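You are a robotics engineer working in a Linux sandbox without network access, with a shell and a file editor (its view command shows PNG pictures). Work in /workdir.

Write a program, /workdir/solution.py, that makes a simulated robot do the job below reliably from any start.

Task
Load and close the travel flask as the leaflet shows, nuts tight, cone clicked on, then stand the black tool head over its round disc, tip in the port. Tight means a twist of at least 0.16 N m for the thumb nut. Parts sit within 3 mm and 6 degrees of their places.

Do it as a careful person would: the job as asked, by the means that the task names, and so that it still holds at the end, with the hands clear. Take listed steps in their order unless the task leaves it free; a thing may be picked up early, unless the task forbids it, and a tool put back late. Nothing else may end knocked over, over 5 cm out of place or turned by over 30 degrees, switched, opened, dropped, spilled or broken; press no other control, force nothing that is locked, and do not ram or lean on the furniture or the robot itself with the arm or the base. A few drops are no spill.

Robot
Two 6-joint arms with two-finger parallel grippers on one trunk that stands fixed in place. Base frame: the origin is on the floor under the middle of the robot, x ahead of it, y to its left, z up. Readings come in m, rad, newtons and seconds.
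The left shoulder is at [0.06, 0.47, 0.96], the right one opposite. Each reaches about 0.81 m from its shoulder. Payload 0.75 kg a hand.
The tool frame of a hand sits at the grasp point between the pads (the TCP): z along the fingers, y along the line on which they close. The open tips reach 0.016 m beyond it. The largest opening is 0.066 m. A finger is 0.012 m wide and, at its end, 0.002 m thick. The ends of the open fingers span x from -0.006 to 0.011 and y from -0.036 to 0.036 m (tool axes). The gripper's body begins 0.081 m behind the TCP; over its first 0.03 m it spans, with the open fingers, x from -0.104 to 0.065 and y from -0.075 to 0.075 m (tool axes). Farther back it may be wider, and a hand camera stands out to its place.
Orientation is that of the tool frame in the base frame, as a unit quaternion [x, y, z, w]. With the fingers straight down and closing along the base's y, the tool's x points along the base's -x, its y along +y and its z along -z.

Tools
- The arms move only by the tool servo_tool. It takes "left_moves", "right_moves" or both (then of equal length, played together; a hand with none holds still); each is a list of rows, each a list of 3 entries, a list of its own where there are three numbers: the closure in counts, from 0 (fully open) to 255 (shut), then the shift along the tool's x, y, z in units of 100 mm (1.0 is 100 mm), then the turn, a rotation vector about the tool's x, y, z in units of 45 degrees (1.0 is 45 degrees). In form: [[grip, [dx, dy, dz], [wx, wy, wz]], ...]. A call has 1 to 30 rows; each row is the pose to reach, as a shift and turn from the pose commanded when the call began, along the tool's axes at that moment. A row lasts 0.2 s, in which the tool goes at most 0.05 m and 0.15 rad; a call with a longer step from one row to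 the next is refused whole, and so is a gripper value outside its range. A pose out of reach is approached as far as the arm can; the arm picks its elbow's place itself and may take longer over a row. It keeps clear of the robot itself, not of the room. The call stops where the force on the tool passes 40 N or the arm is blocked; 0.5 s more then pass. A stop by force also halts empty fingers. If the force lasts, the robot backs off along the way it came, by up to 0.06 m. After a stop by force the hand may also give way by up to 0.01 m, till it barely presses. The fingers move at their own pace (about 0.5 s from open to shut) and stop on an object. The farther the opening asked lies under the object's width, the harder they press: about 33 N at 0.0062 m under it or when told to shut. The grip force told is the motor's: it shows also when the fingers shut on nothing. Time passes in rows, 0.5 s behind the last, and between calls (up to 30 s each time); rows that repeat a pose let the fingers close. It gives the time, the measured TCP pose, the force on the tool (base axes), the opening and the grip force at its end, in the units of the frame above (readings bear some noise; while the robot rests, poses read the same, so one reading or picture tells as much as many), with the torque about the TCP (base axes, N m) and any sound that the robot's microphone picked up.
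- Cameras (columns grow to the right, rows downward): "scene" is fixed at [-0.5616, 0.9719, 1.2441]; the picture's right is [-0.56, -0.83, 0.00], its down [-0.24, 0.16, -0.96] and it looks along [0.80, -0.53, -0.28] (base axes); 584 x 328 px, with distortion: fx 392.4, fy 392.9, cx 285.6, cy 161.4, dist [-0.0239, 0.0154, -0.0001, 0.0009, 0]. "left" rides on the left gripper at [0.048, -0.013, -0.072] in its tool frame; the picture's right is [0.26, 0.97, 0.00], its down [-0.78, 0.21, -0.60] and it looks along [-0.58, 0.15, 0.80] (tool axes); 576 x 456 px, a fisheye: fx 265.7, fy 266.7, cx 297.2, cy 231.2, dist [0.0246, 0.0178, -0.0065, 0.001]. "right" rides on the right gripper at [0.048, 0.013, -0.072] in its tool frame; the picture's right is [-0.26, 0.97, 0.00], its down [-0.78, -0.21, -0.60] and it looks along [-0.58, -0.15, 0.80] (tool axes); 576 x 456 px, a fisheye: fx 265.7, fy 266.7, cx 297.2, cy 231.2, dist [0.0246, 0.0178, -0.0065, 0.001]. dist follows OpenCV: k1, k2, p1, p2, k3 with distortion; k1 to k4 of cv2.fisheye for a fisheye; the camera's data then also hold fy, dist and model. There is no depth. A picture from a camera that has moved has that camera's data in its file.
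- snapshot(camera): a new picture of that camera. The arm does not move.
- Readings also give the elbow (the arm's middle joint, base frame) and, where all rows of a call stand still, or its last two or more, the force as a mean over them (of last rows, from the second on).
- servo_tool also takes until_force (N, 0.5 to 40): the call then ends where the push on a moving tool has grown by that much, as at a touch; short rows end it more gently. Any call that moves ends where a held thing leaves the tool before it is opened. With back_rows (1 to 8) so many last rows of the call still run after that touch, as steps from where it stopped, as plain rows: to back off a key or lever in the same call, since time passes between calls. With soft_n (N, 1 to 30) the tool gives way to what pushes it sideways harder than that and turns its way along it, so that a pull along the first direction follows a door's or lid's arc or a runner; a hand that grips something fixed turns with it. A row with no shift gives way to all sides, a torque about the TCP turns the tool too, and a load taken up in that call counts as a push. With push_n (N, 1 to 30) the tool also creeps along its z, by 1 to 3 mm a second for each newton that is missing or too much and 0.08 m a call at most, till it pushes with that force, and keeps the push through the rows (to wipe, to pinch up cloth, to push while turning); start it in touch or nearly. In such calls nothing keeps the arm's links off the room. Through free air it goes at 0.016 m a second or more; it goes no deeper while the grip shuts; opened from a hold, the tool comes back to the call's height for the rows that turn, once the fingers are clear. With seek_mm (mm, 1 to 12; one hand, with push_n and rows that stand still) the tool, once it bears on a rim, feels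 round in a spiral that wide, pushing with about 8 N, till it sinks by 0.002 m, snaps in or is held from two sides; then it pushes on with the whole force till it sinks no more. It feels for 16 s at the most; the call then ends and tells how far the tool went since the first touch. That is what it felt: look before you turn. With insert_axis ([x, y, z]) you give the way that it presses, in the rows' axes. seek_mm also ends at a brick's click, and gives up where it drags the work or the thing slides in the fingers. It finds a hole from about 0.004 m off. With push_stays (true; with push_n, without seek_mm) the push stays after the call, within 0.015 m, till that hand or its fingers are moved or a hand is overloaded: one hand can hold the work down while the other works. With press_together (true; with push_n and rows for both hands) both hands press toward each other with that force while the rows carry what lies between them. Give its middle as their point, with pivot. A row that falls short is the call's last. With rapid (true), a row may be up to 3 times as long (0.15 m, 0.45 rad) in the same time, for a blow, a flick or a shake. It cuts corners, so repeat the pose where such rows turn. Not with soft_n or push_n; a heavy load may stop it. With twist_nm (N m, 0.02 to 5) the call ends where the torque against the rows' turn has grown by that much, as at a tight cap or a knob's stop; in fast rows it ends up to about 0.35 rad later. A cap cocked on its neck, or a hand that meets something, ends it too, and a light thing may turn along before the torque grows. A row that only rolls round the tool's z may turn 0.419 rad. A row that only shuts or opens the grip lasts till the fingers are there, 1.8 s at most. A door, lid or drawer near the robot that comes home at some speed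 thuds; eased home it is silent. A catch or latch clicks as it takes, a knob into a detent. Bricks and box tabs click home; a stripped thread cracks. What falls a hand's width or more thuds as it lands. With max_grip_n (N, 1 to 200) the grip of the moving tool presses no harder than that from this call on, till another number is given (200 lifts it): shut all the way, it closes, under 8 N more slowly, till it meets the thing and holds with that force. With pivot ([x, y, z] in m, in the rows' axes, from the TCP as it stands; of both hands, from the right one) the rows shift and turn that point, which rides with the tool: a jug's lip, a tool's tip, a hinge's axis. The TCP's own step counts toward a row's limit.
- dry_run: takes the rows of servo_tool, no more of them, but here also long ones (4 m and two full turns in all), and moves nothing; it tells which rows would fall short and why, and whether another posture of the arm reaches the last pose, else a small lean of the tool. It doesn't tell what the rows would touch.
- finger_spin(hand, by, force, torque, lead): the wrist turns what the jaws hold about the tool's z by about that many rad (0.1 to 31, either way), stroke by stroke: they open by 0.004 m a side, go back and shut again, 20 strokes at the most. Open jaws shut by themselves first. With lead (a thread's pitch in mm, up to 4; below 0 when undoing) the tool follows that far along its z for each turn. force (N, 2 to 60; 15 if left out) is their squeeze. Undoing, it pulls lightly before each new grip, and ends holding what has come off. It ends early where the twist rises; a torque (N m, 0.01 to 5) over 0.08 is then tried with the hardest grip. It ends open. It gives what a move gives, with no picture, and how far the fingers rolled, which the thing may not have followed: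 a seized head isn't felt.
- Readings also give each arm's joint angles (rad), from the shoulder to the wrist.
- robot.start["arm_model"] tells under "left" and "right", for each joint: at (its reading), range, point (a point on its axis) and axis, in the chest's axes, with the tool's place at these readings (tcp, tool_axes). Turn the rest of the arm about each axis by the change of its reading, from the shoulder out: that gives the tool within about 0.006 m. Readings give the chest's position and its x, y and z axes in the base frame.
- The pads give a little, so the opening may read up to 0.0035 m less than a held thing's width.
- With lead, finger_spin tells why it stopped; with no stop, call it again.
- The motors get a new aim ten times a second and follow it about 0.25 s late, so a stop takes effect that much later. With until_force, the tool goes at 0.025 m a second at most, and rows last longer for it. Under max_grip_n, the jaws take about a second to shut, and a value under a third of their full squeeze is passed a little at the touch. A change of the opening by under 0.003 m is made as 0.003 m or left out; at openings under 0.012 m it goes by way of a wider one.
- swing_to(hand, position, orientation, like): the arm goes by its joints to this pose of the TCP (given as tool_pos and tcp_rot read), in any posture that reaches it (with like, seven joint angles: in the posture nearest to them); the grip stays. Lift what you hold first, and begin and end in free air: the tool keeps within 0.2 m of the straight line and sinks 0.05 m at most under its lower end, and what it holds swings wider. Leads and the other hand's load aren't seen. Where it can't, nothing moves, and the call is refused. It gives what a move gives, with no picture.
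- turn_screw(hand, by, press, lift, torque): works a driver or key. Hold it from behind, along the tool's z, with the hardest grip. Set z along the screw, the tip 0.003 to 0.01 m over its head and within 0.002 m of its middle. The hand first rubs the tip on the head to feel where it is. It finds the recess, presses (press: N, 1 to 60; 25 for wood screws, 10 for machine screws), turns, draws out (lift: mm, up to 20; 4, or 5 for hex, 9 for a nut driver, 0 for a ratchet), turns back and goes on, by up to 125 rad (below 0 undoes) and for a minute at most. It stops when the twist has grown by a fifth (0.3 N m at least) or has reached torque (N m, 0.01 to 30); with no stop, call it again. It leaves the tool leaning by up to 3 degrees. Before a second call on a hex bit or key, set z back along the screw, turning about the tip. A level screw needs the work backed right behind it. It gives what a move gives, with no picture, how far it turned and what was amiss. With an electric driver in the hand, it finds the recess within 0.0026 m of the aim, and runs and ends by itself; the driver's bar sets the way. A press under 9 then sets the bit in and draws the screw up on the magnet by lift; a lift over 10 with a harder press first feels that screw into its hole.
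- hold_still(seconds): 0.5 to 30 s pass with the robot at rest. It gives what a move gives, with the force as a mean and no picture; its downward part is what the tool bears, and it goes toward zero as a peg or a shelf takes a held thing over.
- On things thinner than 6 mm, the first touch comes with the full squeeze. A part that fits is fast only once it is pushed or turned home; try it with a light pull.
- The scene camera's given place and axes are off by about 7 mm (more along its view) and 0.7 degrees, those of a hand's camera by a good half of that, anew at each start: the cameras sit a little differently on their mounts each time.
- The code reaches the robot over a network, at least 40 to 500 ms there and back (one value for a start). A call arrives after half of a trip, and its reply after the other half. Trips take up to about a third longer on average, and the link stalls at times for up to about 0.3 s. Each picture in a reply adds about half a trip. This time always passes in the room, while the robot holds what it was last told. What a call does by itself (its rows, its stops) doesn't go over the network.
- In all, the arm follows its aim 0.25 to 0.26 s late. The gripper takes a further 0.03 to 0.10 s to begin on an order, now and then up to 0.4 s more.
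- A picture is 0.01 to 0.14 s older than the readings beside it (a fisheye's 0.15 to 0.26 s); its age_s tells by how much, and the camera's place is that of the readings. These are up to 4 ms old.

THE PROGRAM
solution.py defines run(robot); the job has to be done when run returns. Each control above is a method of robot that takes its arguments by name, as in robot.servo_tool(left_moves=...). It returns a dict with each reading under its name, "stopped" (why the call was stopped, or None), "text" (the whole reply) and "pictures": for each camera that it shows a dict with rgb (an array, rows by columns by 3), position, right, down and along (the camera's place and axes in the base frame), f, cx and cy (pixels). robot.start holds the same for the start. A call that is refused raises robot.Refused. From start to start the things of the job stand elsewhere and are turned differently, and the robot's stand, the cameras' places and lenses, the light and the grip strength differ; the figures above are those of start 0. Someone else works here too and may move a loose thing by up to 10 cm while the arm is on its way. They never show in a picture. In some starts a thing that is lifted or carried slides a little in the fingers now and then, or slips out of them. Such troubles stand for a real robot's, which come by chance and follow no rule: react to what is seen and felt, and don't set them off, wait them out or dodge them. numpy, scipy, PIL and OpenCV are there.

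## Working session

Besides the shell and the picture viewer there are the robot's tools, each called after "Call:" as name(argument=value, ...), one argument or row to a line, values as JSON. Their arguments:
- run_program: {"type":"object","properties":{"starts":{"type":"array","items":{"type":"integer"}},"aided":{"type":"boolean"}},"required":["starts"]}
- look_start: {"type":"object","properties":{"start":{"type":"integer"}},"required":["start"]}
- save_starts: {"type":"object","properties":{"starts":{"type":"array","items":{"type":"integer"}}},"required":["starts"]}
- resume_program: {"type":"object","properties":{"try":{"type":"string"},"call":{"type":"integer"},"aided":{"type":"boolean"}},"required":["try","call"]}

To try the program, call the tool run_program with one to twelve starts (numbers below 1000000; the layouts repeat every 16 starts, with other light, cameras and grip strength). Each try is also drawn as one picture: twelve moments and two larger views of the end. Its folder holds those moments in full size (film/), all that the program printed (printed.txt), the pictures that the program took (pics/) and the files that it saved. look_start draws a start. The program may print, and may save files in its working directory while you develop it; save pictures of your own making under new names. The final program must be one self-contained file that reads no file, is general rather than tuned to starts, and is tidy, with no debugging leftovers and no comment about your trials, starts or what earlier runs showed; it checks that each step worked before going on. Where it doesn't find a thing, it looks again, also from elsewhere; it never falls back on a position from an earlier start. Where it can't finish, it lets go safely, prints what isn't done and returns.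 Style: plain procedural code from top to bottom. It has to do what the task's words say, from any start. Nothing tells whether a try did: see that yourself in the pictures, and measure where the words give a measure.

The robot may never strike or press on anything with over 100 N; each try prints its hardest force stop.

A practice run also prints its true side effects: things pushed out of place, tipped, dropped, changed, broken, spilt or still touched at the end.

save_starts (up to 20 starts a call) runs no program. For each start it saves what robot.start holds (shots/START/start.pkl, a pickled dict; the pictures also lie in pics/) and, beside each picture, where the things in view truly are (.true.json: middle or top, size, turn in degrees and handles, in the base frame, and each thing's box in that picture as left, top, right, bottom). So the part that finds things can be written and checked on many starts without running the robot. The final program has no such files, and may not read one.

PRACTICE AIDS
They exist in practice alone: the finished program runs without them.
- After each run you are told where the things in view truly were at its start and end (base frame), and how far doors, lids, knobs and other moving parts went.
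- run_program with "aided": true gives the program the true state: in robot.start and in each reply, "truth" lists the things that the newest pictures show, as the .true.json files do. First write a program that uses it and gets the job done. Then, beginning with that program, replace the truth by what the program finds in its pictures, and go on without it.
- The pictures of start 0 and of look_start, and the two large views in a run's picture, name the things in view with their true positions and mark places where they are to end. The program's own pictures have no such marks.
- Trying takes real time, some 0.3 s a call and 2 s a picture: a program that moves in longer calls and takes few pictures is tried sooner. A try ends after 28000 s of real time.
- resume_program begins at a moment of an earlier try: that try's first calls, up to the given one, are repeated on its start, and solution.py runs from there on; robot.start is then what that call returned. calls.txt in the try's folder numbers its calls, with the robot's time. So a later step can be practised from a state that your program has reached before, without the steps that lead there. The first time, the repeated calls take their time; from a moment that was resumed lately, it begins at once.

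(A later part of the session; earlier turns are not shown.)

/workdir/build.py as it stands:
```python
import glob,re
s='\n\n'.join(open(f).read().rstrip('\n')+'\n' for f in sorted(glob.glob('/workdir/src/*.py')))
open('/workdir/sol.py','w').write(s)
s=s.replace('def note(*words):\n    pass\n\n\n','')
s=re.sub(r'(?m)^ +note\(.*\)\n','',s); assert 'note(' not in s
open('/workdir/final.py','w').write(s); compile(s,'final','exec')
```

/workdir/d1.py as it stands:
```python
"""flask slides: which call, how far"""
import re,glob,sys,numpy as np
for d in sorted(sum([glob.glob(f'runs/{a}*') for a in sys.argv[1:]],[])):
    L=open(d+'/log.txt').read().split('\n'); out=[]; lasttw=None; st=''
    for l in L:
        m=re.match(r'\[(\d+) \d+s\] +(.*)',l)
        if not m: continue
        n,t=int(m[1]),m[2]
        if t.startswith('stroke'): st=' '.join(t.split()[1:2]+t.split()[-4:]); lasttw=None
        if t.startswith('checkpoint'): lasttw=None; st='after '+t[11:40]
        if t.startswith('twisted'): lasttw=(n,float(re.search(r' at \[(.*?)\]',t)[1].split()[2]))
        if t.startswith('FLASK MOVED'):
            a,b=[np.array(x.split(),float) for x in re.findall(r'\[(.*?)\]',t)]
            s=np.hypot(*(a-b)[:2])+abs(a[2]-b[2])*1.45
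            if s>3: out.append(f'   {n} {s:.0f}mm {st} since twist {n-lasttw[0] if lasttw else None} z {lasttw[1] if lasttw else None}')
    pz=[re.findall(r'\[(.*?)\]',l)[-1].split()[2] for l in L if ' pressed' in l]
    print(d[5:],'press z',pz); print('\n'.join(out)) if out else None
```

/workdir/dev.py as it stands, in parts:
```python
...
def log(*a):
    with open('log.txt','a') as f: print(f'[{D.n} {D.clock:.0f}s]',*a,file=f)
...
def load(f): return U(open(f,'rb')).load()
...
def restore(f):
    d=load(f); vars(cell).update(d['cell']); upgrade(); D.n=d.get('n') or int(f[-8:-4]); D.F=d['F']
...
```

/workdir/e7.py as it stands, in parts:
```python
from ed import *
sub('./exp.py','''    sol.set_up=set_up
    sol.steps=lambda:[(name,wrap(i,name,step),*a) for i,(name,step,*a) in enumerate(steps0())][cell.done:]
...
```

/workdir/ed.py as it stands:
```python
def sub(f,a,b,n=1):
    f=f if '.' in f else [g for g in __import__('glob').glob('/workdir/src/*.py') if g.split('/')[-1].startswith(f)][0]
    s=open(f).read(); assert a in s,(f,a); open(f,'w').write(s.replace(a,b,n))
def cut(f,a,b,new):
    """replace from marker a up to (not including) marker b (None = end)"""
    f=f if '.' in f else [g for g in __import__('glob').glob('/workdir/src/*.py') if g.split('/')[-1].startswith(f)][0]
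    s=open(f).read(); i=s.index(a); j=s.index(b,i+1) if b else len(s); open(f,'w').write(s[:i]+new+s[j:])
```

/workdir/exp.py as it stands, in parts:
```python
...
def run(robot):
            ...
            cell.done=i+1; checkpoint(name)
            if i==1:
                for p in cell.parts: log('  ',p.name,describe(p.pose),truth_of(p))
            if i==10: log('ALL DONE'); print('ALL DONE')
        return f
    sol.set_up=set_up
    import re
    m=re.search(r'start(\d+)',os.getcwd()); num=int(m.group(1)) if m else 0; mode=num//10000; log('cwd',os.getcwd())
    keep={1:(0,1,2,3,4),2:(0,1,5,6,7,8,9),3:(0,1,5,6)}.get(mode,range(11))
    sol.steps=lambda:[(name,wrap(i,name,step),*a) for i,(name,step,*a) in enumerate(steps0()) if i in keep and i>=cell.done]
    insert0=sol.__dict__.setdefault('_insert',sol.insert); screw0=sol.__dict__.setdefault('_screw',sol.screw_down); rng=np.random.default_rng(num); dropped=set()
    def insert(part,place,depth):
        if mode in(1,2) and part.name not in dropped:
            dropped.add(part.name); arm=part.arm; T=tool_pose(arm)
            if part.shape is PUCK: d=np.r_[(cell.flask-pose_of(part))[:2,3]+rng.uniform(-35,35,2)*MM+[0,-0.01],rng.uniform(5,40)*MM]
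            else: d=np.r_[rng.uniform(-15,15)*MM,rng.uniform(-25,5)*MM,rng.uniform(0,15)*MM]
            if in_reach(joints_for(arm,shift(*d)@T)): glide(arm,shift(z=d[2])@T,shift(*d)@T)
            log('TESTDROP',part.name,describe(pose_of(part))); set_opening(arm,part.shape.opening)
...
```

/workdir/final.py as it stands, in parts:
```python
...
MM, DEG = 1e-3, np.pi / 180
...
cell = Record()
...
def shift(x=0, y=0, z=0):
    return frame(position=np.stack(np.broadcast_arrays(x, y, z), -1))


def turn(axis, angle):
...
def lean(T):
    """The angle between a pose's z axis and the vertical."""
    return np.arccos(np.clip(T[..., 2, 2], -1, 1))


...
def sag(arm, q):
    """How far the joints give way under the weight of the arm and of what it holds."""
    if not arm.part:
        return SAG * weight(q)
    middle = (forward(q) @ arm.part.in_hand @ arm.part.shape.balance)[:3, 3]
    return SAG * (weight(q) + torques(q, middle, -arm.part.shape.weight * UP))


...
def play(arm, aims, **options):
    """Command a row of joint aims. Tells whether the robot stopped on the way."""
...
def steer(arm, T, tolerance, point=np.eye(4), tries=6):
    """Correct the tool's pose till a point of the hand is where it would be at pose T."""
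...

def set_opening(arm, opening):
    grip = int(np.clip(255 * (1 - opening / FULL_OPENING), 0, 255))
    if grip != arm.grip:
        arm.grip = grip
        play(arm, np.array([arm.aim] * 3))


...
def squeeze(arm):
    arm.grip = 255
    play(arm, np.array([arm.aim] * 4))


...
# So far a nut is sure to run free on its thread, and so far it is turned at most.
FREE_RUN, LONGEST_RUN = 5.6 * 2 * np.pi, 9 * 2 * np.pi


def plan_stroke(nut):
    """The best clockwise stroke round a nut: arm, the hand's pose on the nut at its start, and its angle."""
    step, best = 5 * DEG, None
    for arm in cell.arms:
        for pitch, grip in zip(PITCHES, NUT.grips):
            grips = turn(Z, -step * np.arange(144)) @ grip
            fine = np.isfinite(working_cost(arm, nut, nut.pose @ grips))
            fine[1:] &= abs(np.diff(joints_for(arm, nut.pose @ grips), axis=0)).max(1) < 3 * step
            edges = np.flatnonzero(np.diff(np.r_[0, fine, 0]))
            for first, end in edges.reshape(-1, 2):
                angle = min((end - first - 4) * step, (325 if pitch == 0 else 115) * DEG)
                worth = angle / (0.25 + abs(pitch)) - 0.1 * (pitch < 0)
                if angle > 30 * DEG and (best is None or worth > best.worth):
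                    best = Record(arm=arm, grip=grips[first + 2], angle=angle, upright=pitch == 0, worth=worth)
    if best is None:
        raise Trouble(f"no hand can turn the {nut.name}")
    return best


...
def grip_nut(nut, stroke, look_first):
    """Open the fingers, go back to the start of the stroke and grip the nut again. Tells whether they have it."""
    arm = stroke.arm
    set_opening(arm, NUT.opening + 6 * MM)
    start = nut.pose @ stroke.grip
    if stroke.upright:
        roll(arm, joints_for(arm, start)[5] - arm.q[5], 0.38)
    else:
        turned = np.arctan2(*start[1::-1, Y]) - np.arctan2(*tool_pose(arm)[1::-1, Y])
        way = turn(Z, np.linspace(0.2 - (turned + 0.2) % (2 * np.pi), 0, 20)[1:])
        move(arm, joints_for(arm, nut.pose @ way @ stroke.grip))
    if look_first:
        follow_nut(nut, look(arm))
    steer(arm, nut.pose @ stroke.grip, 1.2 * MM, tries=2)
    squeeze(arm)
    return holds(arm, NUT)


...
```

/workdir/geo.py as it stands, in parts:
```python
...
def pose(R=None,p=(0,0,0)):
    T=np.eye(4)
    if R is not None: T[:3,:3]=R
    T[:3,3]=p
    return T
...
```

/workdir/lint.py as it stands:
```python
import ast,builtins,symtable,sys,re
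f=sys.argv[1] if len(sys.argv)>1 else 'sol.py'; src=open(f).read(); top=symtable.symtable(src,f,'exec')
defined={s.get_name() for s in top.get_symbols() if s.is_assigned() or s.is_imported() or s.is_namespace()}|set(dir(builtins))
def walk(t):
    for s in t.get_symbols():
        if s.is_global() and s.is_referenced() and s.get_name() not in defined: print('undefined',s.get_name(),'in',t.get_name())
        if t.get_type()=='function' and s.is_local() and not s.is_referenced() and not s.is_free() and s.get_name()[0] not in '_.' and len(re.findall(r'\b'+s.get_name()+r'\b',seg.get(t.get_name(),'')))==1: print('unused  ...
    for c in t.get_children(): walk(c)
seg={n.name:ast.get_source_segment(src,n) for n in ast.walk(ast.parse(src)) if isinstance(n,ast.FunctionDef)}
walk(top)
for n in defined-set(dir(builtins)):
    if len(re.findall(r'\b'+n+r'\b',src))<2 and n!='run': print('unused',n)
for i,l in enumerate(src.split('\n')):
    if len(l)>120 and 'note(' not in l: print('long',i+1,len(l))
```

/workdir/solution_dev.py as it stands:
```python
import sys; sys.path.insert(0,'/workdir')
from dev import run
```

```bash
cd /workdir && sed -n 1,75p dev.py | cut -c1-240; grep -h "REC" runs/035_start30000/log.txt | cut -c1-140 | head -60
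```

```text
"""dev wrapper: logging, overlays, checkpoints"""
import sys,os,pickle,time,importlib,traceback,copy
sys.path.insert(0,'/workdir')
os.environ['OMP_NUM_THREADS']=os.environ['OPENBLAS_NUM_THREADS']='1'
import numpy as np, cv2
cv2.setNumThreads(1)
import sol
from sol import *
np.set_printoptions(precision=1,suppress=True,linewidth=200)
NAMES={'teal mini puck':'teal puck','purple mini puck':'purple puck','orange mini puck':'orange puck','small ring lid':'lid','small round disc':'disc','port cone':'cone','thumb nut':'nut','tool head':'tool head'}
D=Record(n=0,truth={},views=[],t0=time.time(),F=None,clock=0,last=None)
def log(*a):
    with open('log.txt','a') as f: print(f'[{D.n} {D.clock:.0f}s]',*a,file=f)
class Wrap:
    def __init__(s,r): s.r=r; s.start=r.start; s.Refused=r.Refused; s.note(r.start)
    def note(s,r):
        if r.get('truth'):
            for k in {t['name'] for t in r['truth']}: D.truth[k]=[t for t in r['truth'] if t['name']==k]
            if 'travel flask' in D.truth and D.F is None: D.F=np.r_[D.truth['travel flask'][0]['centre'][:2],.808]
            if 'travel flask' in D.truth:
                f=D.truth['travel flask'][0]; f=np.r_[(np.array(f['centre'])-D.F)[:2]*1e3,f['yaw']+90]
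                if length(f-getattr(D,'fl',f))>1.4: log('  FLASK MOVED',D.fl,'->',f)
                D.fl=f
        D.clock=r.get('clock',D.clock)
    def __getattr__(s,k):
        f=getattr(s.r,k)
        def g(**a):
            D.n+=1; r=f(**a); s.note(r); D.last=r if k!='snapshot' else D.last
            extra=[l for l in r['text'].split('\n') if not l.startswith(('clock','left_','right_','chest','head pan','stops so far','left joints allow','right joints allow'))]
            if k!='snapshot' and (r['stopped'] or extra): log('  !',k,r['stopped'],'|',' '.join(extra)[:400])
            return r
        return g
def truth_of(part,T=None):
    c=((pose_of(part) if T is None else T)@part.shape.middle)[:3,3]; o=[t for k,ts in D.truth.items() if k in NAMES and part.name.endswith(NAMES[k]) for t in ts]
    if not o or D.F is None: return ''
    t=min(o,key=lambda t:length(t['centre']-D.F-c)); return f"true-est {(t['centre']-D.F-c)*1e3} tilt {t['tilt']}"
def describe(T): return f'{T[:3,3]*1e3} lean {lean(T)/DEG:.1f} az {np.arctan2(T[1,2],T[0,2])/DEG:.0f}'
def draw(view,curves,s=1.0,cols=((0,255,0),(0,0,255),(255,0,255),(0,255,255))):
    im=cv2.resize(np.ascontiguousarray(view.rgb[...,::-1]),None,fx=s,fy=s,interpolation=cv2.INTER_CUBIC)
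    cs,_=cv2.findContours(view.free,cv2.RETR_LIST,cv2.CHAIN_APPROX_NONE); cv2.drawContours(im,[(c*s).astype(int) for c in cs],-1,(255,0,0),1)
    for k,c in enumerate(curves):
        for u in project(view,c[:,:3]):
            if abs(u).max()<2000: cv2.circle(im,(int(((u[0]+.5)*s-.5)*16),int(((u[1]+.5)*s-.5)*16)),11,cols[min(k,len(cols)-1)],-1,cv2.LINE_AA,4)
    return im
def overlay(view,s=1.0):
    B=bodies(); LM=landmarks(view.camera[:3,3]); cs=[LM[visible(view,LM[:,:3],B)]]; c=[np.zeros((0,6))]
    for sh,T in B[3:]:
        o=outline(sh,T,view.camera[:3,3]); c.append(o[visible(view,o[:,:3],[b for b in B if b[1] is not T])])
    return draw(view,cs+[np.vstack(c)],s)
def slim(v): return Record(**{k:x for k,x in vars(v).items() if k not in('image','hsv','glare','washed','like','open','others','free','arm')},hand=v.arm.name)
def state():
    return copy.deepcopy({k:v for k,v in vars(cell).items() if k!='robot'} ,{**{id(s):s for s in SHAPES.values()},**{id(a.view):None for a in cell.arms if getattr(a,'view',None) is not None}})
SHAPES=dict(PUCK_BODY=PUCK.last_resort,TOOL_TIP=TOOL.last_resort,PUCK=PUCK,NUT=NUT,CONE=CONE,DISC=DISC,LID=LID,TOOL=TOOL)
class P(pickle.Pickler):
    def persistent_id(s,o):
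        for k,x in SHAPES.items():
            if o is x: return k
class U(pickle.Unpickler):
    def persistent_load(s,k): return SHAPES[k]
def dump(o,f): P(open(f,'wb')).dump(o)
def load(f): return U(open(f,'rb')).load()
def checkpoint(tag=''):
    os.makedirs('ck',exist_ok=True); dump(dict(cell=state(),n=D.n,F=D.F),f'ck/{D.n}.pkl'); log('== checkpoint',D.n,tag)
def upgrade():
    for k,x in dict(flask=np.eye(4),flask_still=True,sounds=[]).items(): vars(cell).setdefault(k,x)
    for p in cell.parts:
        for k,x in dict(seated=False,failed_grips=[],seat=None).items(): vars(p).setdefault(k,x)
def restore(f):
    d=load(f); vars(cell).update(d['cell']); upgrade(); D.n=d.get('n') or int(f[-8:-4]); D.F=d['F']
def revive(f):
    """load a saved look: restores the cell as it was and gives the view"""
    d=load(f); vars(cell).update(d['cell']); upgrade(); v=d['view']; v.arm=[a for a in cell.arms if a.name==v.hand][0]; v.truth=d['truth']; v.F=d['F']
    v.image=cv2.GaussianBlur(np.sqrt(v.rgb.astype(np.float32)/255),(0,0),0.7); v.free=np.ones(v.rgb.shape[:2],np.uint8); mask_fingers(v); balance_colours(v); return v
def hook():
    if hasattr(sol,'_hooked'): return
[122 267s] REC start 115.0 -160.31 -160.51 0.03 0.2 0.0426 -90.0 0.0 0.0
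[210 517s] REC normal 153.0 -146.22 -145.3 0.35 32.8 0.0227 -89.0 -2.0 1.0
[218 531s] REC extra 152.0 -144.67 -143.81 0.32 32.8 0.0227 -89.0 -2.0 1.0
[226 545s] REC extra 150.0 -144.79 -143.33 0.34 32.6 0.0227 -89.0 -2.0 1.0
[232 556s] REC extra 149.0 -144.79 -143.45 0.37 33.2 0.0227 -89.0 -2.0 1.0
[236 564s] REC openback 149.0 -85.77 -85.58 -0.1 0.0 0.0426 -89.0 -2.0 1.0
[237 565s] REC openback 149.0 -88.01 -87.87 -0.08 0.1 0.0426 -89.0 -2.0 1.0
[238 567s] REC openback 149.0 -89.9 -90.16 -0.08 0.1 0.0426 -89.0 -2.0 1.0
[239 569s] REC openback 149.0 -92.19 -92.46 -0.09 0.1 0.0426 -89.0 -2.0 1.0
[241 572s] REC back 150.0 -94.42 -94.75 -0.19 33.0 0.0227 -89.0 -2.0 1.0
[242 574s] REC back 150.0 -96.6 -97.04 -0.16 33.4 0.0227 -89.0 -2.0 1.0
[243 576s] REC back 150.0 -99.01 -99.33 -0.1 32.8 0.0227 -89.0 -2.0 1.0
[244 578s] REC back 150.0 -101.01 -101.62 -0.17 33.2 0.0224 -89.0 -2.0 1.0
[245 579s] REC back 151.0 -103.59 -103.91 -0.24 32.6 0.0224 -89.0 -2.0 1.0
[246 581s] REC back 151.0 -105.6 -106.21 -0.22 33.9 0.0224 -89.0 -2.0 1.0
[247 583s] REC back 152.0 -107.77 -108.5 -0.25 33.5 0.0224 -89.0 -2.0 1.0
[248 584s] REC back 153.0 -110.41 -110.79 -0.26 33.1 0.0224 -89.0 -2.0 1.0
[249 586s] REC back 155.0 -112.82 -113.08 -0.27 32.4 0.0224 -89.0 -2.0 1.0
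[250 590s] REC back 190.0 -147.59 -147.46 -0.07 32.9 0.0224 -89.0 -2.0 1.0
[252 594s] REC fwd 171.0 -128.51 -127.98 0.16 33.4 0.0224 -89.0 -2.0 1.0
[253 596s] REC fwd 169.0 -126.22 -125.69 0.17 33.3 0.0224 -89.0 -2.0 1.0
[254 597s] REC fwd 168.0 -123.99 -123.4 0.16 33.5 0.0224 -89.0 -2.0 1.0
[255 599s] REC fwd 166.0 -121.81 -121.1 0.12 33.1 0.0224 -89.0 -2.0 1.0
[256 601s] REC fwd 165.0 -119.81 -118.81 0.18 33.7 0.0224 -89.0 -2.0 1.0
[257 603s] REC fwd 163.0 -117.28 -116.52 0.23 32.7 0.0224 -89.0 -2.0 1.0
[258 604s] REC fwd 161.0 -115.11 -114.23 0.27 32.7 0.0224 -89.0 -2.0 1.0
[259 606s] REC fwd 160.0 -112.87 -111.94 0.26 33.1 0.0224 -89.0 -2.0 1.0
[260 608s] REC fwd 158.0 -110.92 -109.64 0.27 33.0 0.0224 -89.0 -2.0 1.0
[261 610s] REC fwd 157.0 -108.29 -107.35 0.31 32.9 0.0224 -89.0 -2.0 1.0
[262 612s] REC fwd 155.0 -105.88 -105.06 0.24 33.3 0.0224 -89.0 -2.0 1.0
[263 613s] REC fwd 154.0 -103.88 -102.77 0.3 32.5 0.0224 -89.0 -2.0 1.0
[264 615s] REC fwd 153.0 -101.81 -100.48 0.4 33.0 0.0227 -89.0 -2.0 1.0
[265 617s] REC fwd 151.0 -99.58 -98.19 0.34 32.5 0.0227 -89.0 -2.0 1.0
[266 618s] REC fwd 151.0 -97.0 -95.89 0.29 32.8 0.0227 -89.0 -2.0 1.0
[267 620s] REC fwd 150.0 -94.82 -93.6 0.3 32.9 0.0227 -89.0 -2.0 1.0
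[268 622s] REC fwd 150.0 -92.19 -91.31 0.22 33.1 0.0224 -89.0 -2.0 1.0
[269 624s] REC fwd 150.0 -89.73 -89.02 0.23 33.0 0.0224 -89.0 -2.0 1.0
[270 625s] REC fwd 150.0 -87.78 -86.73 0.2 32.7 0.0224 -89.0 -2.0 1.0
[271 627s] REC fwd 150.0 -85.2 -84.43 0.24 33.2 0.0224 -89.0 -2.0 1.0
[272 629s] REC fwd 149.0 -83.08 -82.14 0.27 32.5 0.0221 -89.0 -2.0 1.0
[273 631s] REC fwd 149.0 -81.07 -79.85 0.3 33.2 0.0221 -89.0 -2.0 1.0
[274 632s] REC fwd 149.0 -78.21 -77.56 0.11 33.3 0.0218 -89.0 -2.0 1.0
[275 634s] REC fwd 149.0 -75.92 -75.27 0.09 32.8 0.0218 -89.0 -2.0 1.0
[276 636s] REC loose 149.0 -88.18 -88.18 0.07 25.3 0.0 -89.0 -2.0 2.0
[277 638s] REC spin0.16 149.0 -88.18 -88.18 0.08 25.4 0.0 -89.0 -2.0 2.0
[278 640s] REC spin0.2 149.0 -88.18 -88.18 0.09 26.1 0.0 -89.0 -2.0 2.0
[279 643s] REC spin0.3 149.0 -88.18 -88.18 0.08 25.2 0.0 -89.0 -2.0 2.0
```

```bash
cd /workdir && for d in runs/036_start*; do for n in first second; do echo -n "$(basename $d) $n "; grep "twisted $n" $d/log.txt | awk '{printf "%s", substr($6,1,1)}'; echo -n " "; grep "twisted $n" $d/log.txt | tail -3 | sed 's/.*tz \[[^,]*, [^,]*, \([^]]*\)\].*/\1/' | tr '\n' ' '; grep -c "stroke $n" $d/log.txt; done; done
```

```text
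036_start400 first FFFFFFFTTFFF 0.3 0.2 0.27 1
036_start400 second FFFFFFFTTFFF 0.32 0.3 0.28 1
036_start401 first FFFFFFFTTFFF 0.33 0.26 0.3 1
036_start401 second FFFFTFFFFFFFFFFFFFFFTFTTFFF 0.23 0.19 0.19 1
036_start402 first FFFFFFFTTFFF 0.29 0.3 0.31 1
036_start402 second FFFFFFFFFFFFFFFFFFFFFFFFTFTFTFTFTTFFF 0.23 0.24 0.18 1
036_start404 first FFFFFFFFFFTTFFF 0.24 0.4 0.36 1
036_start404 second FFFFFFFFFFFFFFFFFFFTTFFF 0.2 0.2 0.15 1
036_start405 first FFFFFFFFFTTFFF 0.32 0.19 0.18 1
036_start405 second FFFFFFFTTFFF 0.18 0.23 0.24 1
036_start406 first FFFFFFFTTFFF 0.31 0.28 0.27 1
036_start406 second FFFFFFFFFFTTFFF 0.19 0.21 0.22 1
036_start407 first FFFFFFFTTFFF 0.23 0.21 0.24 1
036_start407 second FFFFFFFFFFFFFFFFFFTFTFTFTFTFFFFTFTTFFF 0.26 0.25 0.3 2
036_start408 first FFFFFFFTTFFF 0.26 0.22 0.22 1
036_start408 second FFFFFFFTTFFF 0.19 0.27 0.27 1
036_start410 first FFFFFFFTTFFF 0.35 0.3 0.3 1
036_start410 second FFFFFFFFFFFFFFFFFFFFFFFFFTFTFTFTTFFF 0.1 0.22 0.24 1
036_start412 first FFFFFFFTTFFF 0.18 0.23 0.19 1
036_start412 second FFFFFFTFFFFFFFFFFFFFTFTFTTFFF 0.21 0.18 0.2 1
036_start414 first FFFFFFFFFFFTTFFF 0.21 0.24 0.24 1
036_start414 second FFFFFFFTTFFF 0.38 0.37 0.37 1
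036_start415 first FFFFFFTFTTFFF 0.18 0.24 0.18 1
036_start415 second FFFFFFFFFTTFFF 0.24 0.23 0.27 1
```

```bash
cd /workdir && python3 - <<'EOF'
import json,glob
f=sorted(glob.glob('shots/100/pics/*scene*.true.json'))[0]
d=json.load(open(f))
for t in (d if isinstance(d,list) else d.get('things',d)):
    if any(k in t['name'] for k in ('tool','cone','teal mini','nut','lid','disc','travel')): print(t)
EOF
ls v | head -50
```

```text
{'name': 'teal mini puck', 'centre': [0.377, -0.265, 0.827], 'size': [0.05, 0.05, 0.044], 'yaw': 93.0, 'tilt': 14, 'foot_top_z': [0.799, 0.855], 'box': [407, 142, 422, 156]}
{'name': 'small ring lid', 'centre': [0.465, 0.355, 0.814], 'size': [0.189, 0.188, 0.012], 'yaw': -90.0, 'tilt': 0, 'foot_top_z': [0.808, 0.82], 'box': [229, 175, 293, 211]}
{'name': 'small round disc', 'centre': [0.51, -0.055, 0.818], 'size': [0.11, 0.11, 0.02], 'yaw': -90.0, 'tilt': 0, 'foot_top_z': [0.808, 0.828], 'box': [350, 147, 364, 161]}
{'name': 'tool head', 'centre': [0.655, -0.054, 0.825], 'size': [0.066, 0.057, 0.185], 'yaw': 147.0, 'tilt': 83, 'foot_top_z': [0.776, 0.873], 'box': [298, 132, 331, 140]}
{'name': 'thumb nut', 'centre': [0.357, -0.201, 0.815], 'size': [0.024, 0.024, 0.015], 'yaw': 156.0, 'tilt': 0, 'foot_top_z': [0.808, 0.823], 'box': [405, 154, 413, 161]}
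{'name': 'thumb nut', 'centre': [0.538, -0.147, 0.815], 'size': [0.024, 0.024, 0.015], 'yaw': -142.0, 'tilt': 0, 'foot_top_z': [0.808, 0.823], 'box': [358, 142, 364, 147]}
{'name': 'port cone', 'centre': [0.377, -0.016, 0.821], 'size': [0.054, 0.054, 0.027], 'yaw': 17.0, 'tilt': 0, 'foot_top_z': [0.808, 0.835], 'box': [360, 161, 377, 175]}
{'name': 'travel flask', 'centre': [0.465, 0.13, 0.864], 'size': [0.196, 0.196, 0.112], 'yaw': -90.0, 'tilt': 0, 'foot_top_z': [0.808, 0.92], 'box': [288, 137, 330, 185]}
a.jpg
a.png
b.jpg
b.png
c.png
left0.png
left1.png
scene0.png
scene1.png
```

```bash
cd /workdir && python3 - <<'EOF'
import cv2,glob,json,numpy as np
best=[]
for f in glob.glob('shots/*/pics/000_*.true.json')+glob.glob('runs/03[036]*/pics/*.true.json'):
    d=json.load(open(f))
    for t in (d if isinstance(d,list) else d.get('things',d)):
        if t['name']=='flask leaflet' and 'box' in t:
            b=t['box']; best.append(((b[2]-b[0])*(b[3]-b[1]),f,b))
best.sort(reverse=True); print(len(best)); [print(x) for x in best[:6]]
ims=[]
for a,f,b in [x for x in best if 'scene' in x[1]][:4]:
    im=cv2.imread(f.replace('.true.json','.png'))[max(b[1],0):b[3],max(b[0],0):b[2]]
    ims.append(cv2.resize(im,(640,480),interpolation=cv2.INTER_CUBIC))
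cv2.imwrite('v/a.jpg',np.vstack([np.hstack(ims[:2]),np.hstack(ims[2:])]))
EOF
```

```text
3
(124656, 'shots/50/pics/000_left.true.json', [46, 119, 438, 437])
(31930, 'shots/50/pics/000_scene.true.json', [337, 131, 543, 286])
(702, 'shots/50/pics/000_right.true.json', [593, 136, 611, 175])Traceback (most recent call last):
  File "<stdin>", line 13, in <module>
    return _nx.concatenate(arrs, 1, dtype=dtype, casting=casting)
           ~~~~~~~~~~~~~~~^^^^^^^^^^^^^^^^^^^^^^^^^^^^^^^^^^^^^^^
ValueError: need at least one array to concatenate
```

View /workdir/v/a.jpg

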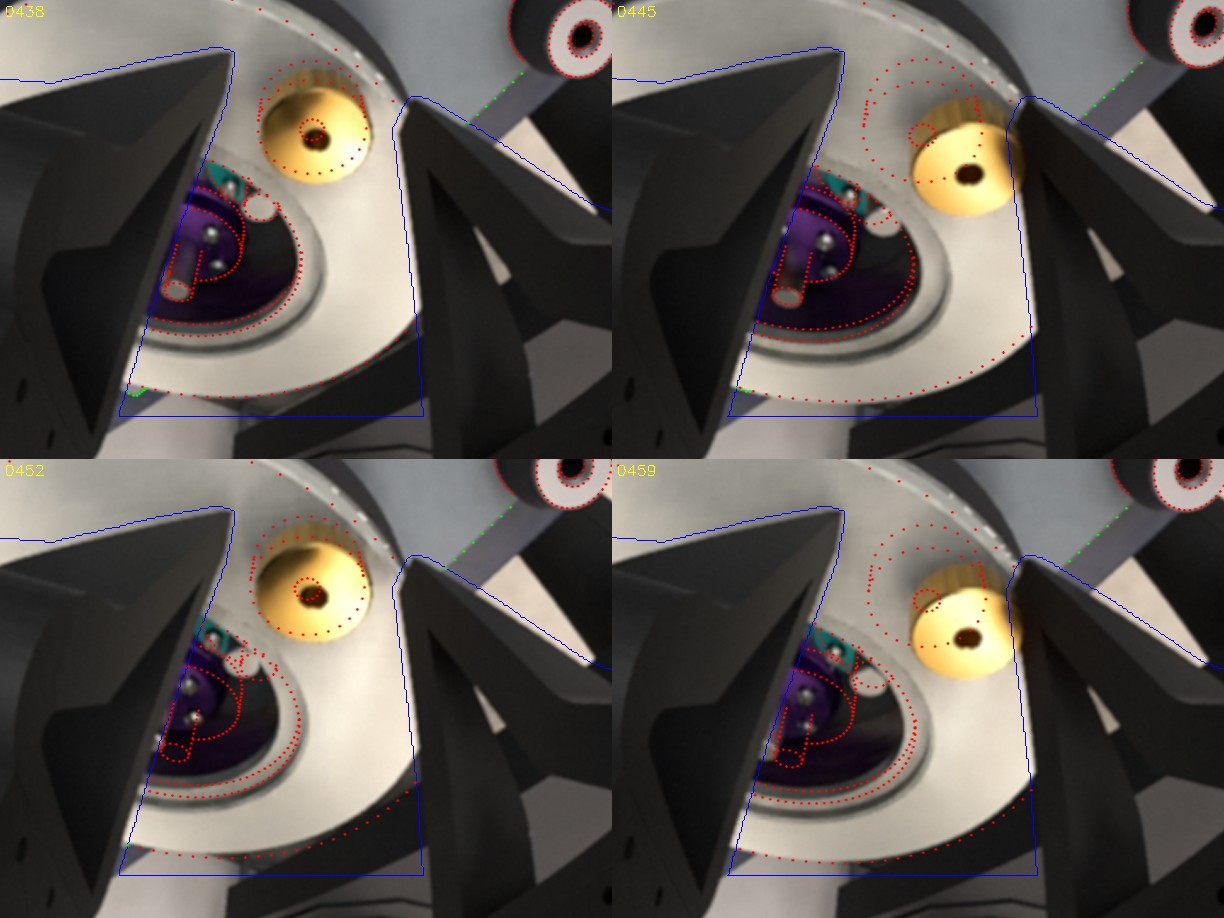

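```bash
cd /workdir && python3 - <<'EOF'
import cv2,numpy as np
a=cv2.imread('shots/50/pics/000_left.png')[119:437,46:438]; b=cv2.imread('shots/50/pics/000_scene.png')[131:286,337:543]
cv2.imwrite('v/a.jpg',np.hstack([cv2.resize(x,(700,560),interpolation=cv2.INTER_CUBIC) for x in (a,b)]))
EOF
```

```text
(no output)
```

View /workdir/v/a.jpg

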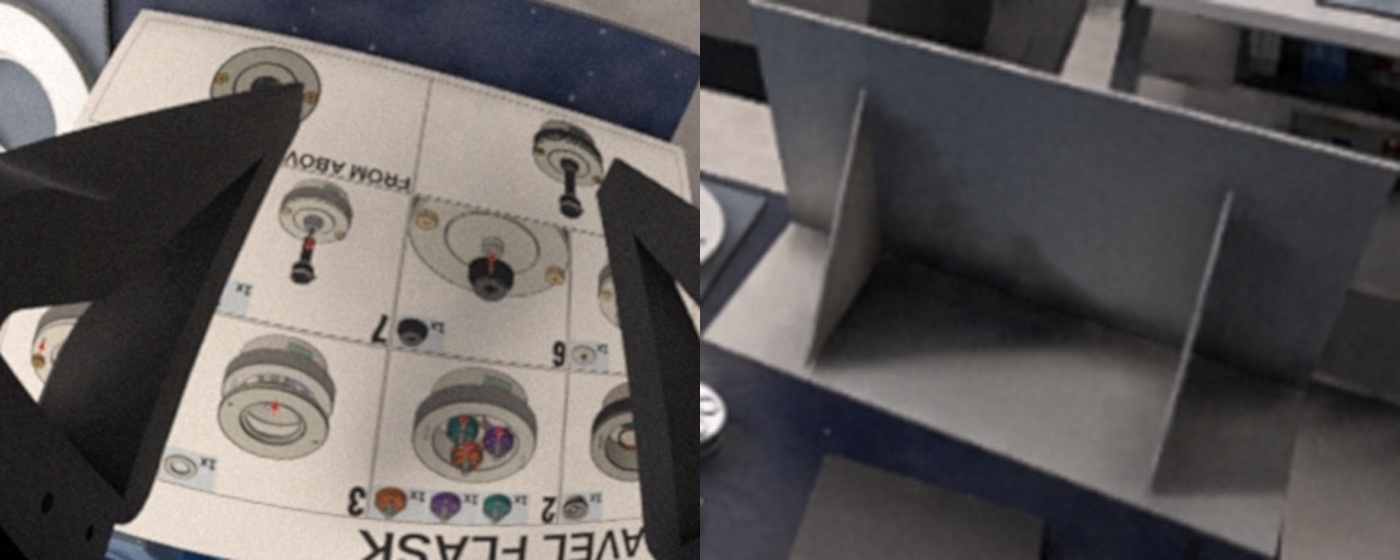

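```bash
cd /workdir && export OMP_NUM_THREADS=1 && cat > /tmp/e.py <<'EOF'
from ed import *
sub('j','''FREE_RUN, LONGEST_RUN = 5.6 * 2 * np.pi, 9 * 2 * np.pi
''','''FREE_RUN, LONGEST_RUN = 5.6 * 2 * np.pi, 9 * 2 * np.pi
# Upright fingers circle over the lid's rim, so they grip the nut so much higher.
RIM_ROOM = 2 * MM
''')
sub('j','''            grips = turn(Z, -step * np.arange(144)) @ grip
''','''            grips = shift(z=RIM_ROOM * (pitch == 0)) @ turn(Z, -step * np.arange(144)) @ grip
''')
EOF
PYTHONPATH=. python3 /tmp/e.py && python3 build.py && python3 lint.py final.py
for r in 036_start400 036_start404 036_start408 036_start407; do :; done
timeout 550 python3 - <<'EOF'
import glob
from dev import *
sol.note=lambda *a:None
for d in sorted(glob.glob('runs/036*')):
    L=open(d+'/log.txt').read().split('\n'); o=[]
    n=[int(l[1:].split()[0]) for l in L if 'checkpoint' in l and 'second nut' in l][0]
    restore(f'{d}/ck/{n}.pkl')
    for nut in cell.parts[-2:]:
        nut.pose=shift(*nut.pose[:3,3]); s=plan_stroke(nut); o.append(f'{s.arm.name} {s.angle/DEG:.0f}/{180-lean(s.grip)/DEG:.0f} z {(nut.pose@s.grip)[2,3]*1e3:.1f}')
    print(d[-3:],o,[' '.join(l.split()[-4:]) for l in L if ' stroke ' in l],flush=True)
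EOF
```

```text
400 ['left 325/0 z 122.7', 'left 320/0 z 122.7'] ['left 325 lean 0', 'left 320 lean 0']
401 ['left 325/0 z 122.7', 'left 115/16 z 122.6'] ['left 325 lean 0', 'left 115 lean 16']
402 ['left 325/0 z 122.7', 'right 100/32 z 123.0'] ['left 325 lean 0', 'right 90 lean 40']
404 ['left 320/0 z 122.7', 'left 115/16 z 122.6'] ['left 320 lean 0', 'left 115 lean 16']
405 ['left 325/0 z 122.7', 'left 325/0 z 122.7'] ['left 325 lean 0', 'left 325 lean 0']
406 ['left 320/0 z 122.7', 'left 320/0 z 122.7'] ['left 320 lean 0', 'left 315 lean 0']
407 ['left 320/0 z 122.7', 'right 105/24 z 123.0'] ['left 320 lean 0', 'right 115 lean 32', 'right 105 lean 24']
408 ['left 320/0 z 122.7', 'left 320/0 z 122.7'] ['left 320 lean 0', 'left 320 lean 0']
410 ['left 320/0 z 122.7', 'right 95/40 z 122.7'] ['left 320 lean 0', 'left 85 lean 40']
412 ['left 325/0 z 122.7', 'right 115/16 z 122.6'] ['left 325 lean 0', 'right 110 lean 16']
414 ['left 325/0 z 122.7', 'left 325/0 z 122.7'] ['left 325 lean 0', 'left 325 lean 0']
415 ['left 320/0 z 122.7', 'left 320/0 z 122.7'] ['left 320 lean 0', 'left 325 lean 0']
```

```bash
cd /workdir && grep checkpoint runs/036_start415/log.txt; sed -i 's/3:(0,1,5,6)}/3:(0,1,5,6),4:(0,1,5,6,7)}/' exp.py; n=$(grep "checkpoint.*first nut" runs/036_start415/log.txt | awk '{print $5}'); echo "036_start415 $n" > RESUME; cat RESUME; cp solution_dev.py solution.py; tail -22 dev.py | cut -c1-200
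```

```text
[0 0s] == checkpoint 0 find the flask
[37 73s] == checkpoint 37 find the parts
[68 160s] == checkpoint 68 load the teal puck
[118 277s] == checkpoint 118 load the purple puck
[173 407s] == checkpoint 173 load the orange puck
[202 465s] == checkpoint 202 lay the lid on
[364 860s] == checkpoint 364 tighten the first nut
[532 1288s] == checkpoint 532 tighten the second nut
[560 1347s] == checkpoint 560 lay the disc in
[594 1411s] == checkpoint 594 click the cone on
[665 1564s] == checkpoint 665 stand the tool head in the port
036_start415 364
        q0=arm.q.copy(); known=arm.aim_known; r=mv(arm,vias,*a,**k)
        with open('moves.pkl','ab') as f: pickle.dump(dict(n=D.n,arm=arm.name,path=np.vstack([q0,vias]),q=arm.q,aim=arm.aim,known=known and arm.aim_known,part=arm.part and arm.part.name,pace=(a+(k.get
        return r
    sol.move=move
def run(robot):
    import exp; importlib.reload(exp); hook(); D.n=0; D.truth={}; D.F=None; w=Wrap(robot); cell.robot=w; t=time.process_time()
    try: exp.run(w)
    except Exception: log(traceback.format_exc()); print(traceback.format_exc()[-200:])
    import resource; log('END calls',D.n,'clock',D.clock,'cpu',round(time.process_time()-t),'real',round(time.time()-D.t0),'MB',resource.getrusage(0).ru_maxrss//1000)
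def _note(what,part=None,x=None):
    if not what: return
    t=''
    if isinstance(x,Record): t=f'{describe(x.pose)} sup {x.support:.2f} col {x.colour:.2f} n {x.count}'+(f' chg {gap(pose_of(part),x.pose)*[1e3,1e3,1e3,57,57,57]}' if part.pose is not None else '')
    elif isinstance(x,np.ndarray): t=str(x*[1e3,1e3,1e3,57,57,57][:len(x)])
    elif x is not None: t=str(x)
    if what in('refit','in hand'): t+=' | '+truth_of(part,x.pose)
    if what=='twisted':
        a=[a for a in cell.arms if not a.parked][0]; t=t[:18]+f' tz {D.last.get(a.name+"_ft_torque")} F {a.force} w {a.opening} at {tool_pose(a)[:3,3]*1e3}'
        if D.truth.get('thumb nut'):
            n=min(D.truth['thumb nut'],key=lambda t:length(t['centre']-D.F-part.pose[:3,3])); f=D.truth['travel flask'][0]; t+=f" nut {(n['centre']-D.F)*1e3} {n['yaw']} flask {(f['centre']-D.F)[:2]*1e
    log(what,part.name if part else '',t)
sol.note=_note
```

Call:
resume_program(
  try="036_start415",
  call=364,
  aided=true,
)

```text
start 415: the program ran to its end; ended at 1703 s after 360 calls; force stops 0; side effects: none; picture: runs/037_start415/film.png
truly, at the start (base frame, m): orange mini puck middle [0.465, -0.16, 0.83], turned -90.0 degrees; purple mini puck middle [0.549, -0.186, 0.83], turned -177.0 degrees; teal mini puck middle [0.371, -0.158, 0.83], turned -36.0 degrees; small ring lid middle [0.472, 0.426, 0.814], turned -87.0 degrees; small round disc middle [0.507, -0.051, 0.818], turned -5.0 degrees; tool head middle [0.655, -0.004, 0.825], turned 147.0 degrees; thumb nut middle [0.393, -0.045, 0.815], turned -90.0 degrees; thumb nut middle [0.417, -0.097, 0.815], turned -90.0 degrees; port cone middle [0.366, 0.023, 0.821], turned 160.0 degrees; x-ray lamp middle [0.614, -0.3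, 0.885], turned -90.0 degrees; travel flask middle [0.465, 0.18, 0.864], turned -90.0 degrees; right shutter lamp middle [0.599, -0.376, 0.885], turned -90.0 degrees; left shutter lamp middle [0.652, -0.223, 0.885], turned -90.0 degrees; flask board middle [0.465, 0.155, 0.808], turned -90.0 degrees; left mirror knob middle [0.74, -0.238, 1.039], turned to 0.0 degrees (shut -150.0, open 150.0); cream cable tag middle [0.418, -0.554, 0.834], turned to -0.0 degrees (shut -70.0, open 70.0)
truly, at the end (base frame, m): small ring lid middle [0.455, 0.181, 0.902], turned -95.0 degrees; small round disc middle [0.454, 0.182, 0.912], turned 110.0 degrees; tool head middle [0.449, 0.18, 0.985], turned 13.0 degrees; thumb nut middle [0.462, 0.265, 0.915], turned 162.0 degrees; thumb nut middle [0.447, 0.099, 0.915], turned -103.0 degrees; port cone middle [0.454, 0.182, 0.924], turned -178.0 degrees; cream cable tag middle [0.418, -0.554, 0.834], turned to -0.0 degrees (shut -70.0, open 70.0); yellow cable tag middle [0.431, -0.548, 0.825], turned to 0.0 degrees (shut -70.0, open 70.0); right shutter lamp middle [0.599, -0.376, 0.885], turned -90.0 degrees; small spot lamp middle [0.648, -0.516, 0.943], turned -90.0 degrees; x-ray lamp middle [0.614, -0.3, 0.885], turned -90.0 degrees; flask leaflet middle [0.48, 0.765, 0.933], turned -86.0 degrees; right mirror knob middle [0.745, -0.454, 1.033], turned to 40.0 degrees (shut -150.0, open 150.0); travel flask middle [0.455, 0.182, 0.864], turned -95.0 degrees
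truly, parts that move: left mirror knob turns from -150 (shut) to 150 (open) degrees: 0 at the start, 0 to 0 on the way, 0 at the end; cream cable tag turns from -70 (shut) to 70 (open) degrees: -0 at the start, -0 to -0 on the way, -0 at the end; yellow cable tag turns from -70 (shut) to 70 (open) degrees: 0 at the start, 0 to 0 on the way, 0 at the end; right mirror knob turns from -150 (shut) to 150 (open) degrees: 40 at the start, 40 to 40 on the way, 40 at the end; scan button slides from 0 (shut) to 3 (open) mm: -0 at the start, -0 to -0 on the way, -0 at the end; right shutter button slides from 0 (shut) to 3 (open) mm: -0 at the start, -0 to -0 on the way, -0 at the end; left shutter button slides from 0 (shut) to 3 (open) mm: -0 at the start, -0 to -0 on the way, -0 at the end; voltage dial turns from 0 (shut) to 270 (open) degrees: 270 at the start, 270 to 270 on the way, 270 at the end
Looking again, since the cone slipped out of the fingers.
ALL DONE
```

```bash
cd /workdir && cp final_034.py solution.py; grep -E "twisted|FLASK|stroke" runs/037_start415/log.txt | cut -c1-190; python3 n2.py 037
```

```text
[365 861s]   FLASK MOVED [0. 0. 2.] -> [-2.  2.  2.]
[418 1001s] stroke second nut left 325 lean 0
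[431 1038s] twisted second nut False tz [-0.18, -0.03, 0.14] F [-3.6  3.3  1. ] w 0.0227 at [  0.2 -80.6 120.4] nut [  0. -81. 112.] -38.0 flask [-2.  2.] -88.0
[438 1050s]   FLASK MOVED [-2.  2.  1.] -> [-4.  2.  0.]
[438 1060s] twisted second nut False tz [-0.03, -0.07, 0.11] F [-1.9  0.2 -0.9] w 0.0226 at [ -4.3 -80.3 122.4] nut [ -3. -81. 111.] 46.0 flask [-4.  2.] -90.0
[446 1082s] twisted second nut False tz [0.03, 0.16, 0.1] F [ 2.9 -1.8 -1.1] w 0.0226 at [ -3.1 -81.4 124.3] nut [ -4. -81. 110.] 82.0 flask [-4.  2.] -90.0
[454 1095s]   FLASK MOVED [-4.  2.  0.] -> [-5.  2. -1.]
[454 1106s] twisted second nut False tz [0.08, 0.28, 0.09] F [ 7.2 -7.4 -0.2] w 0.0226 at [ -5.8 -80.9 123.1] nut [ -5. -81. 109.] 118.0 flask [-5.  2.] -91.0
[462 1129s] twisted second nut False tz [0.18, 0.12, 0.11] F [-0.7  0.5 -1.6] w 0.0228 at [ -7.6 -80.9 122.7] nut [ -7. -81. 109.] 155.0 flask [-6.  2.] -91.0
[469 1140s]   FLASK MOVED [-6.  2. -1.] -> [-7.  2. -2.]
[469 1151s] twisted second nut False tz [-0.06, 0.05, 0.11] F [ 1.2 -2.6  0.1] w 0.0227 at [-10.1 -80.4 122.1] nut [ -9. -81. 108.] -170.0 flask [-7.  2.] -92.0
[477 1164s]   FLASK MOVED [-7.  2. -2.] -> [-8.  2. -3.]
[477 1174s] twisted second nut False tz [-0.23, -0.12, 0.11] F [-1.4  1.  -2.5] w 0.0226 at [-12.1 -81.7 121.9] nut [-13. -81. 108.] 41.0 flask [-8.  2.] -93.0
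[484 1184s]   FLASK MOVED [-8.  2. -3.] -> [-10.   2.  -5.]
[484 1194s] twisted second nut True tz [-0.02, -0.13, -0.17] F [-3.1  2.8 -0.1] w 0.0226 at [-16.5 -80.8 122.5] nut [-17. -81. 107.] -93.0 flask [-10.   2.] -95.0
[490 1210s] twisted second nut True tz [0.03, -0.07, -0.14] F [-2.8  3.   0.1] w 0.0226 at [-16.8 -81.6 120.6] nut [-17. -81. 107.] -100.0 flask [-10.   2.] -95.0
[498 1225s] twisted second nut False tz [0.0, -0.02, 0.23] F [ 4.1 -3.3 -0.1] w 0.0226 at [-17.4 -78.  120.6] nut [-18. -81. 107.] -101.0 flask [-10.   2.] -95.0
[506 1240s] twisted second nut False tz [-0.11, -0.18, 0.2] F [-0.9  1.4 -1.8] w 0.0226 at [-17.5 -78.4 120.1] nut [-18. -81. 107.] -102.0 flask [-10.   2.] -95.0
[513 1254s] twisted second nut False tz [-0.03, -0.09, 0.19] F [-0.4  0.3  0.1] w 0.0226 at [-17.4 -80.5 125.6] nut [-18. -81. 107.] -103.0 flask [-10.   2.] -95.0
037_start415 sec left 325 lean 0 total 2183 last [132, 7, 1, 1, 1, 0] 0.92 0.915 w 0.0226
```

```bash
cd /workdir && export OMP_NUM_THREADS=1 && cp -r src src_037 && cat > /tmp/e.py <<'EOF'
from ed import *
sub('g','''def set_opening(arm, opening):''','''def relax(arm):
    """Take the lead off the joints, so that the arm tends to no side when it is shaken."""
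    play(arm, np.linspace(arm.aim, arm.q - sag(arm, arm.q), 4)[1:])


def set_opening(arm, opening):''')
sub('j','''    steer(arm, nut.pose @ stroke.grip, 1.2 * MM, tries=2)
    squeeze(arm)
''','''    steer(arm, nut.pose @ stroke.grip, 1.2 * MM, tries=2)
    relax(arm)
    squeeze(arm)
''')
sub('./exp.py','''    sol.steps=lambda''','''    if robot.start['clock']>1 and len(open('/workdir/RESUME').read().split())>2: keep=[int(x) for x in open('/workdir/RESUME').read().split()[2:]]
    sol.steps=lambda''')
EOF
PYTHONPATH=. python3 /tmp/e.py && python3 build.py && python3 lint.py final.py; echo "036_start415 364 7" > RESUME; cp solution_dev.py solution.py
```

```text
(no output)
```

Call:
resume_program(
  try="036_start415",
  call=364,
  aided=true,
)

```text
start 415: the program ran to its end; ended at 1297 s after 183 calls; force stops 0; side effects: none; picture: runs/038_start415/film.png
truly, at the start (base frame, m): orange mini puck middle [0.465, -0.16, 0.83], turned -90.0 degrees; purple mini puck middle [0.549, -0.186, 0.83], turned -177.0 degrees; teal mini puck middle [0.371, -0.158, 0.83], turned -36.0 degrees; small ring lid middle [0.472, 0.426, 0.814], turned -87.0 degrees; small round disc middle [0.507, -0.051, 0.818], turned -5.0 degrees; tool head middle [0.655, -0.004, 0.825], turned 147.0 degrees; thumb nut middle [0.393, -0.045, 0.815], turned -90.0 degrees; thumb nut middle [0.417, -0.097, 0.815], turned -90.0 degrees; port cone middle [0.366, 0.023, 0.821], turned 160.0 degrees; x-ray lamp middle [0.614, -0.3, 0.885], turned -90.0 degrees; travel flask middle [0.465, 0.18, 0.864], turned -90.0 degrees; right shutter lamp middle [0.599, -0.376, 0.885], turned -90.0 degrees; left shutter lamp middle [0.652, -0.223, 0.885], turned -90.0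 degrees; flask board middle [0.465, 0.155, 0.808], turned -90.0 degrees; left mirror knob middle [0.74, -0.238, 1.039], turned to 0.0 degrees (shut -150.0, open 150.0); cream cable tag middle [0.418, -0.554, 0.834], turned to -0.0 degrees (shut -70.0, open 70.0)
truly, at the end (base frame, m): orange mini puck middle [0.498, 0.183, 0.866], turned -102.0 degrees; purple mini puck middle [0.445, 0.213, 0.866], turned -30.0 degrees; teal mini puck middle [0.445, 0.151, 0.866], turned -139.0 degrees; small ring lid middle [0.463, 0.182, 0.902], turned -89.0 degrees; small round disc middle [0.507, -0.051, 0.818], turned -5.0 degrees; tool head middle [0.655, -0.004, 0.825], turned 147.0 degrees; thumb nut middle [0.461, 0.265, 0.915], turned 168.0 degrees; thumb nut middle [0.464, 0.099, 0.915], turned -131.0 degrees; port cone middle [0.366, 0.023, 0.821], turned 160.0 degrees; right shutter lamp middle [0.599, -0.376, 0.885], turned -90.0 degrees; small spot lamp middle [0.648, -0.516, 0.943], turned -90.0 degrees; x-ray lamp middle [0.614, -0.3, 0.885], turned -90.0 degrees; flask leaflet middle [0.48, 0.765, 0.933], turned -86.0 degrees; right mirror knob middle [0.745, -0.454, 1.033], turned to 40.0 degrees (shut -150.0, open 150.0); travel flask middle [0.463, 0.182, 0.864], turned -89.0 degrees; white sample pin middle [0.64, 0.433, 0.831], turned -90.0 degrees
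truly, parts that move: left mirror knob turns from -150 (shut) to 150 (open) degrees: 0 at the start, 0 to 0 on the way, 0 at the end; cream cable tag turns from -70 (shut) to 70 (open) degrees: -0 at the start, -0 to -0 on the way, -0 at the end; right shutter button slides from 0 (shut) to 3 (open) mm: -0 at the start, -0 to -0 on the way, -0 at the end; right mirror knob turns from -150 (shut) to 150 (open) degrees: 40 at the start, 40 to 40 on the way, 40 at the end; scan button slides from 0 (shut) to 3 (open) mm: -0 at the start, -0 to -0 on the way, -0 at the end; voltage dial turns from 0 (shut) to 270 (open) degrees: 270 at the start, 270 to 270 on the way, 270 at the end; left shutter button slides from 0 (shut) to 3 (open) mm: -0 at the start, -0 to -0 on the way, -0 at the end; x-ray off button slides from 0 (shut) to 3 (open) mm: -0 at the start, -0 to -0 on the way, -0 at the end
Looking again, since the second nut slipped out of the fingers.
```

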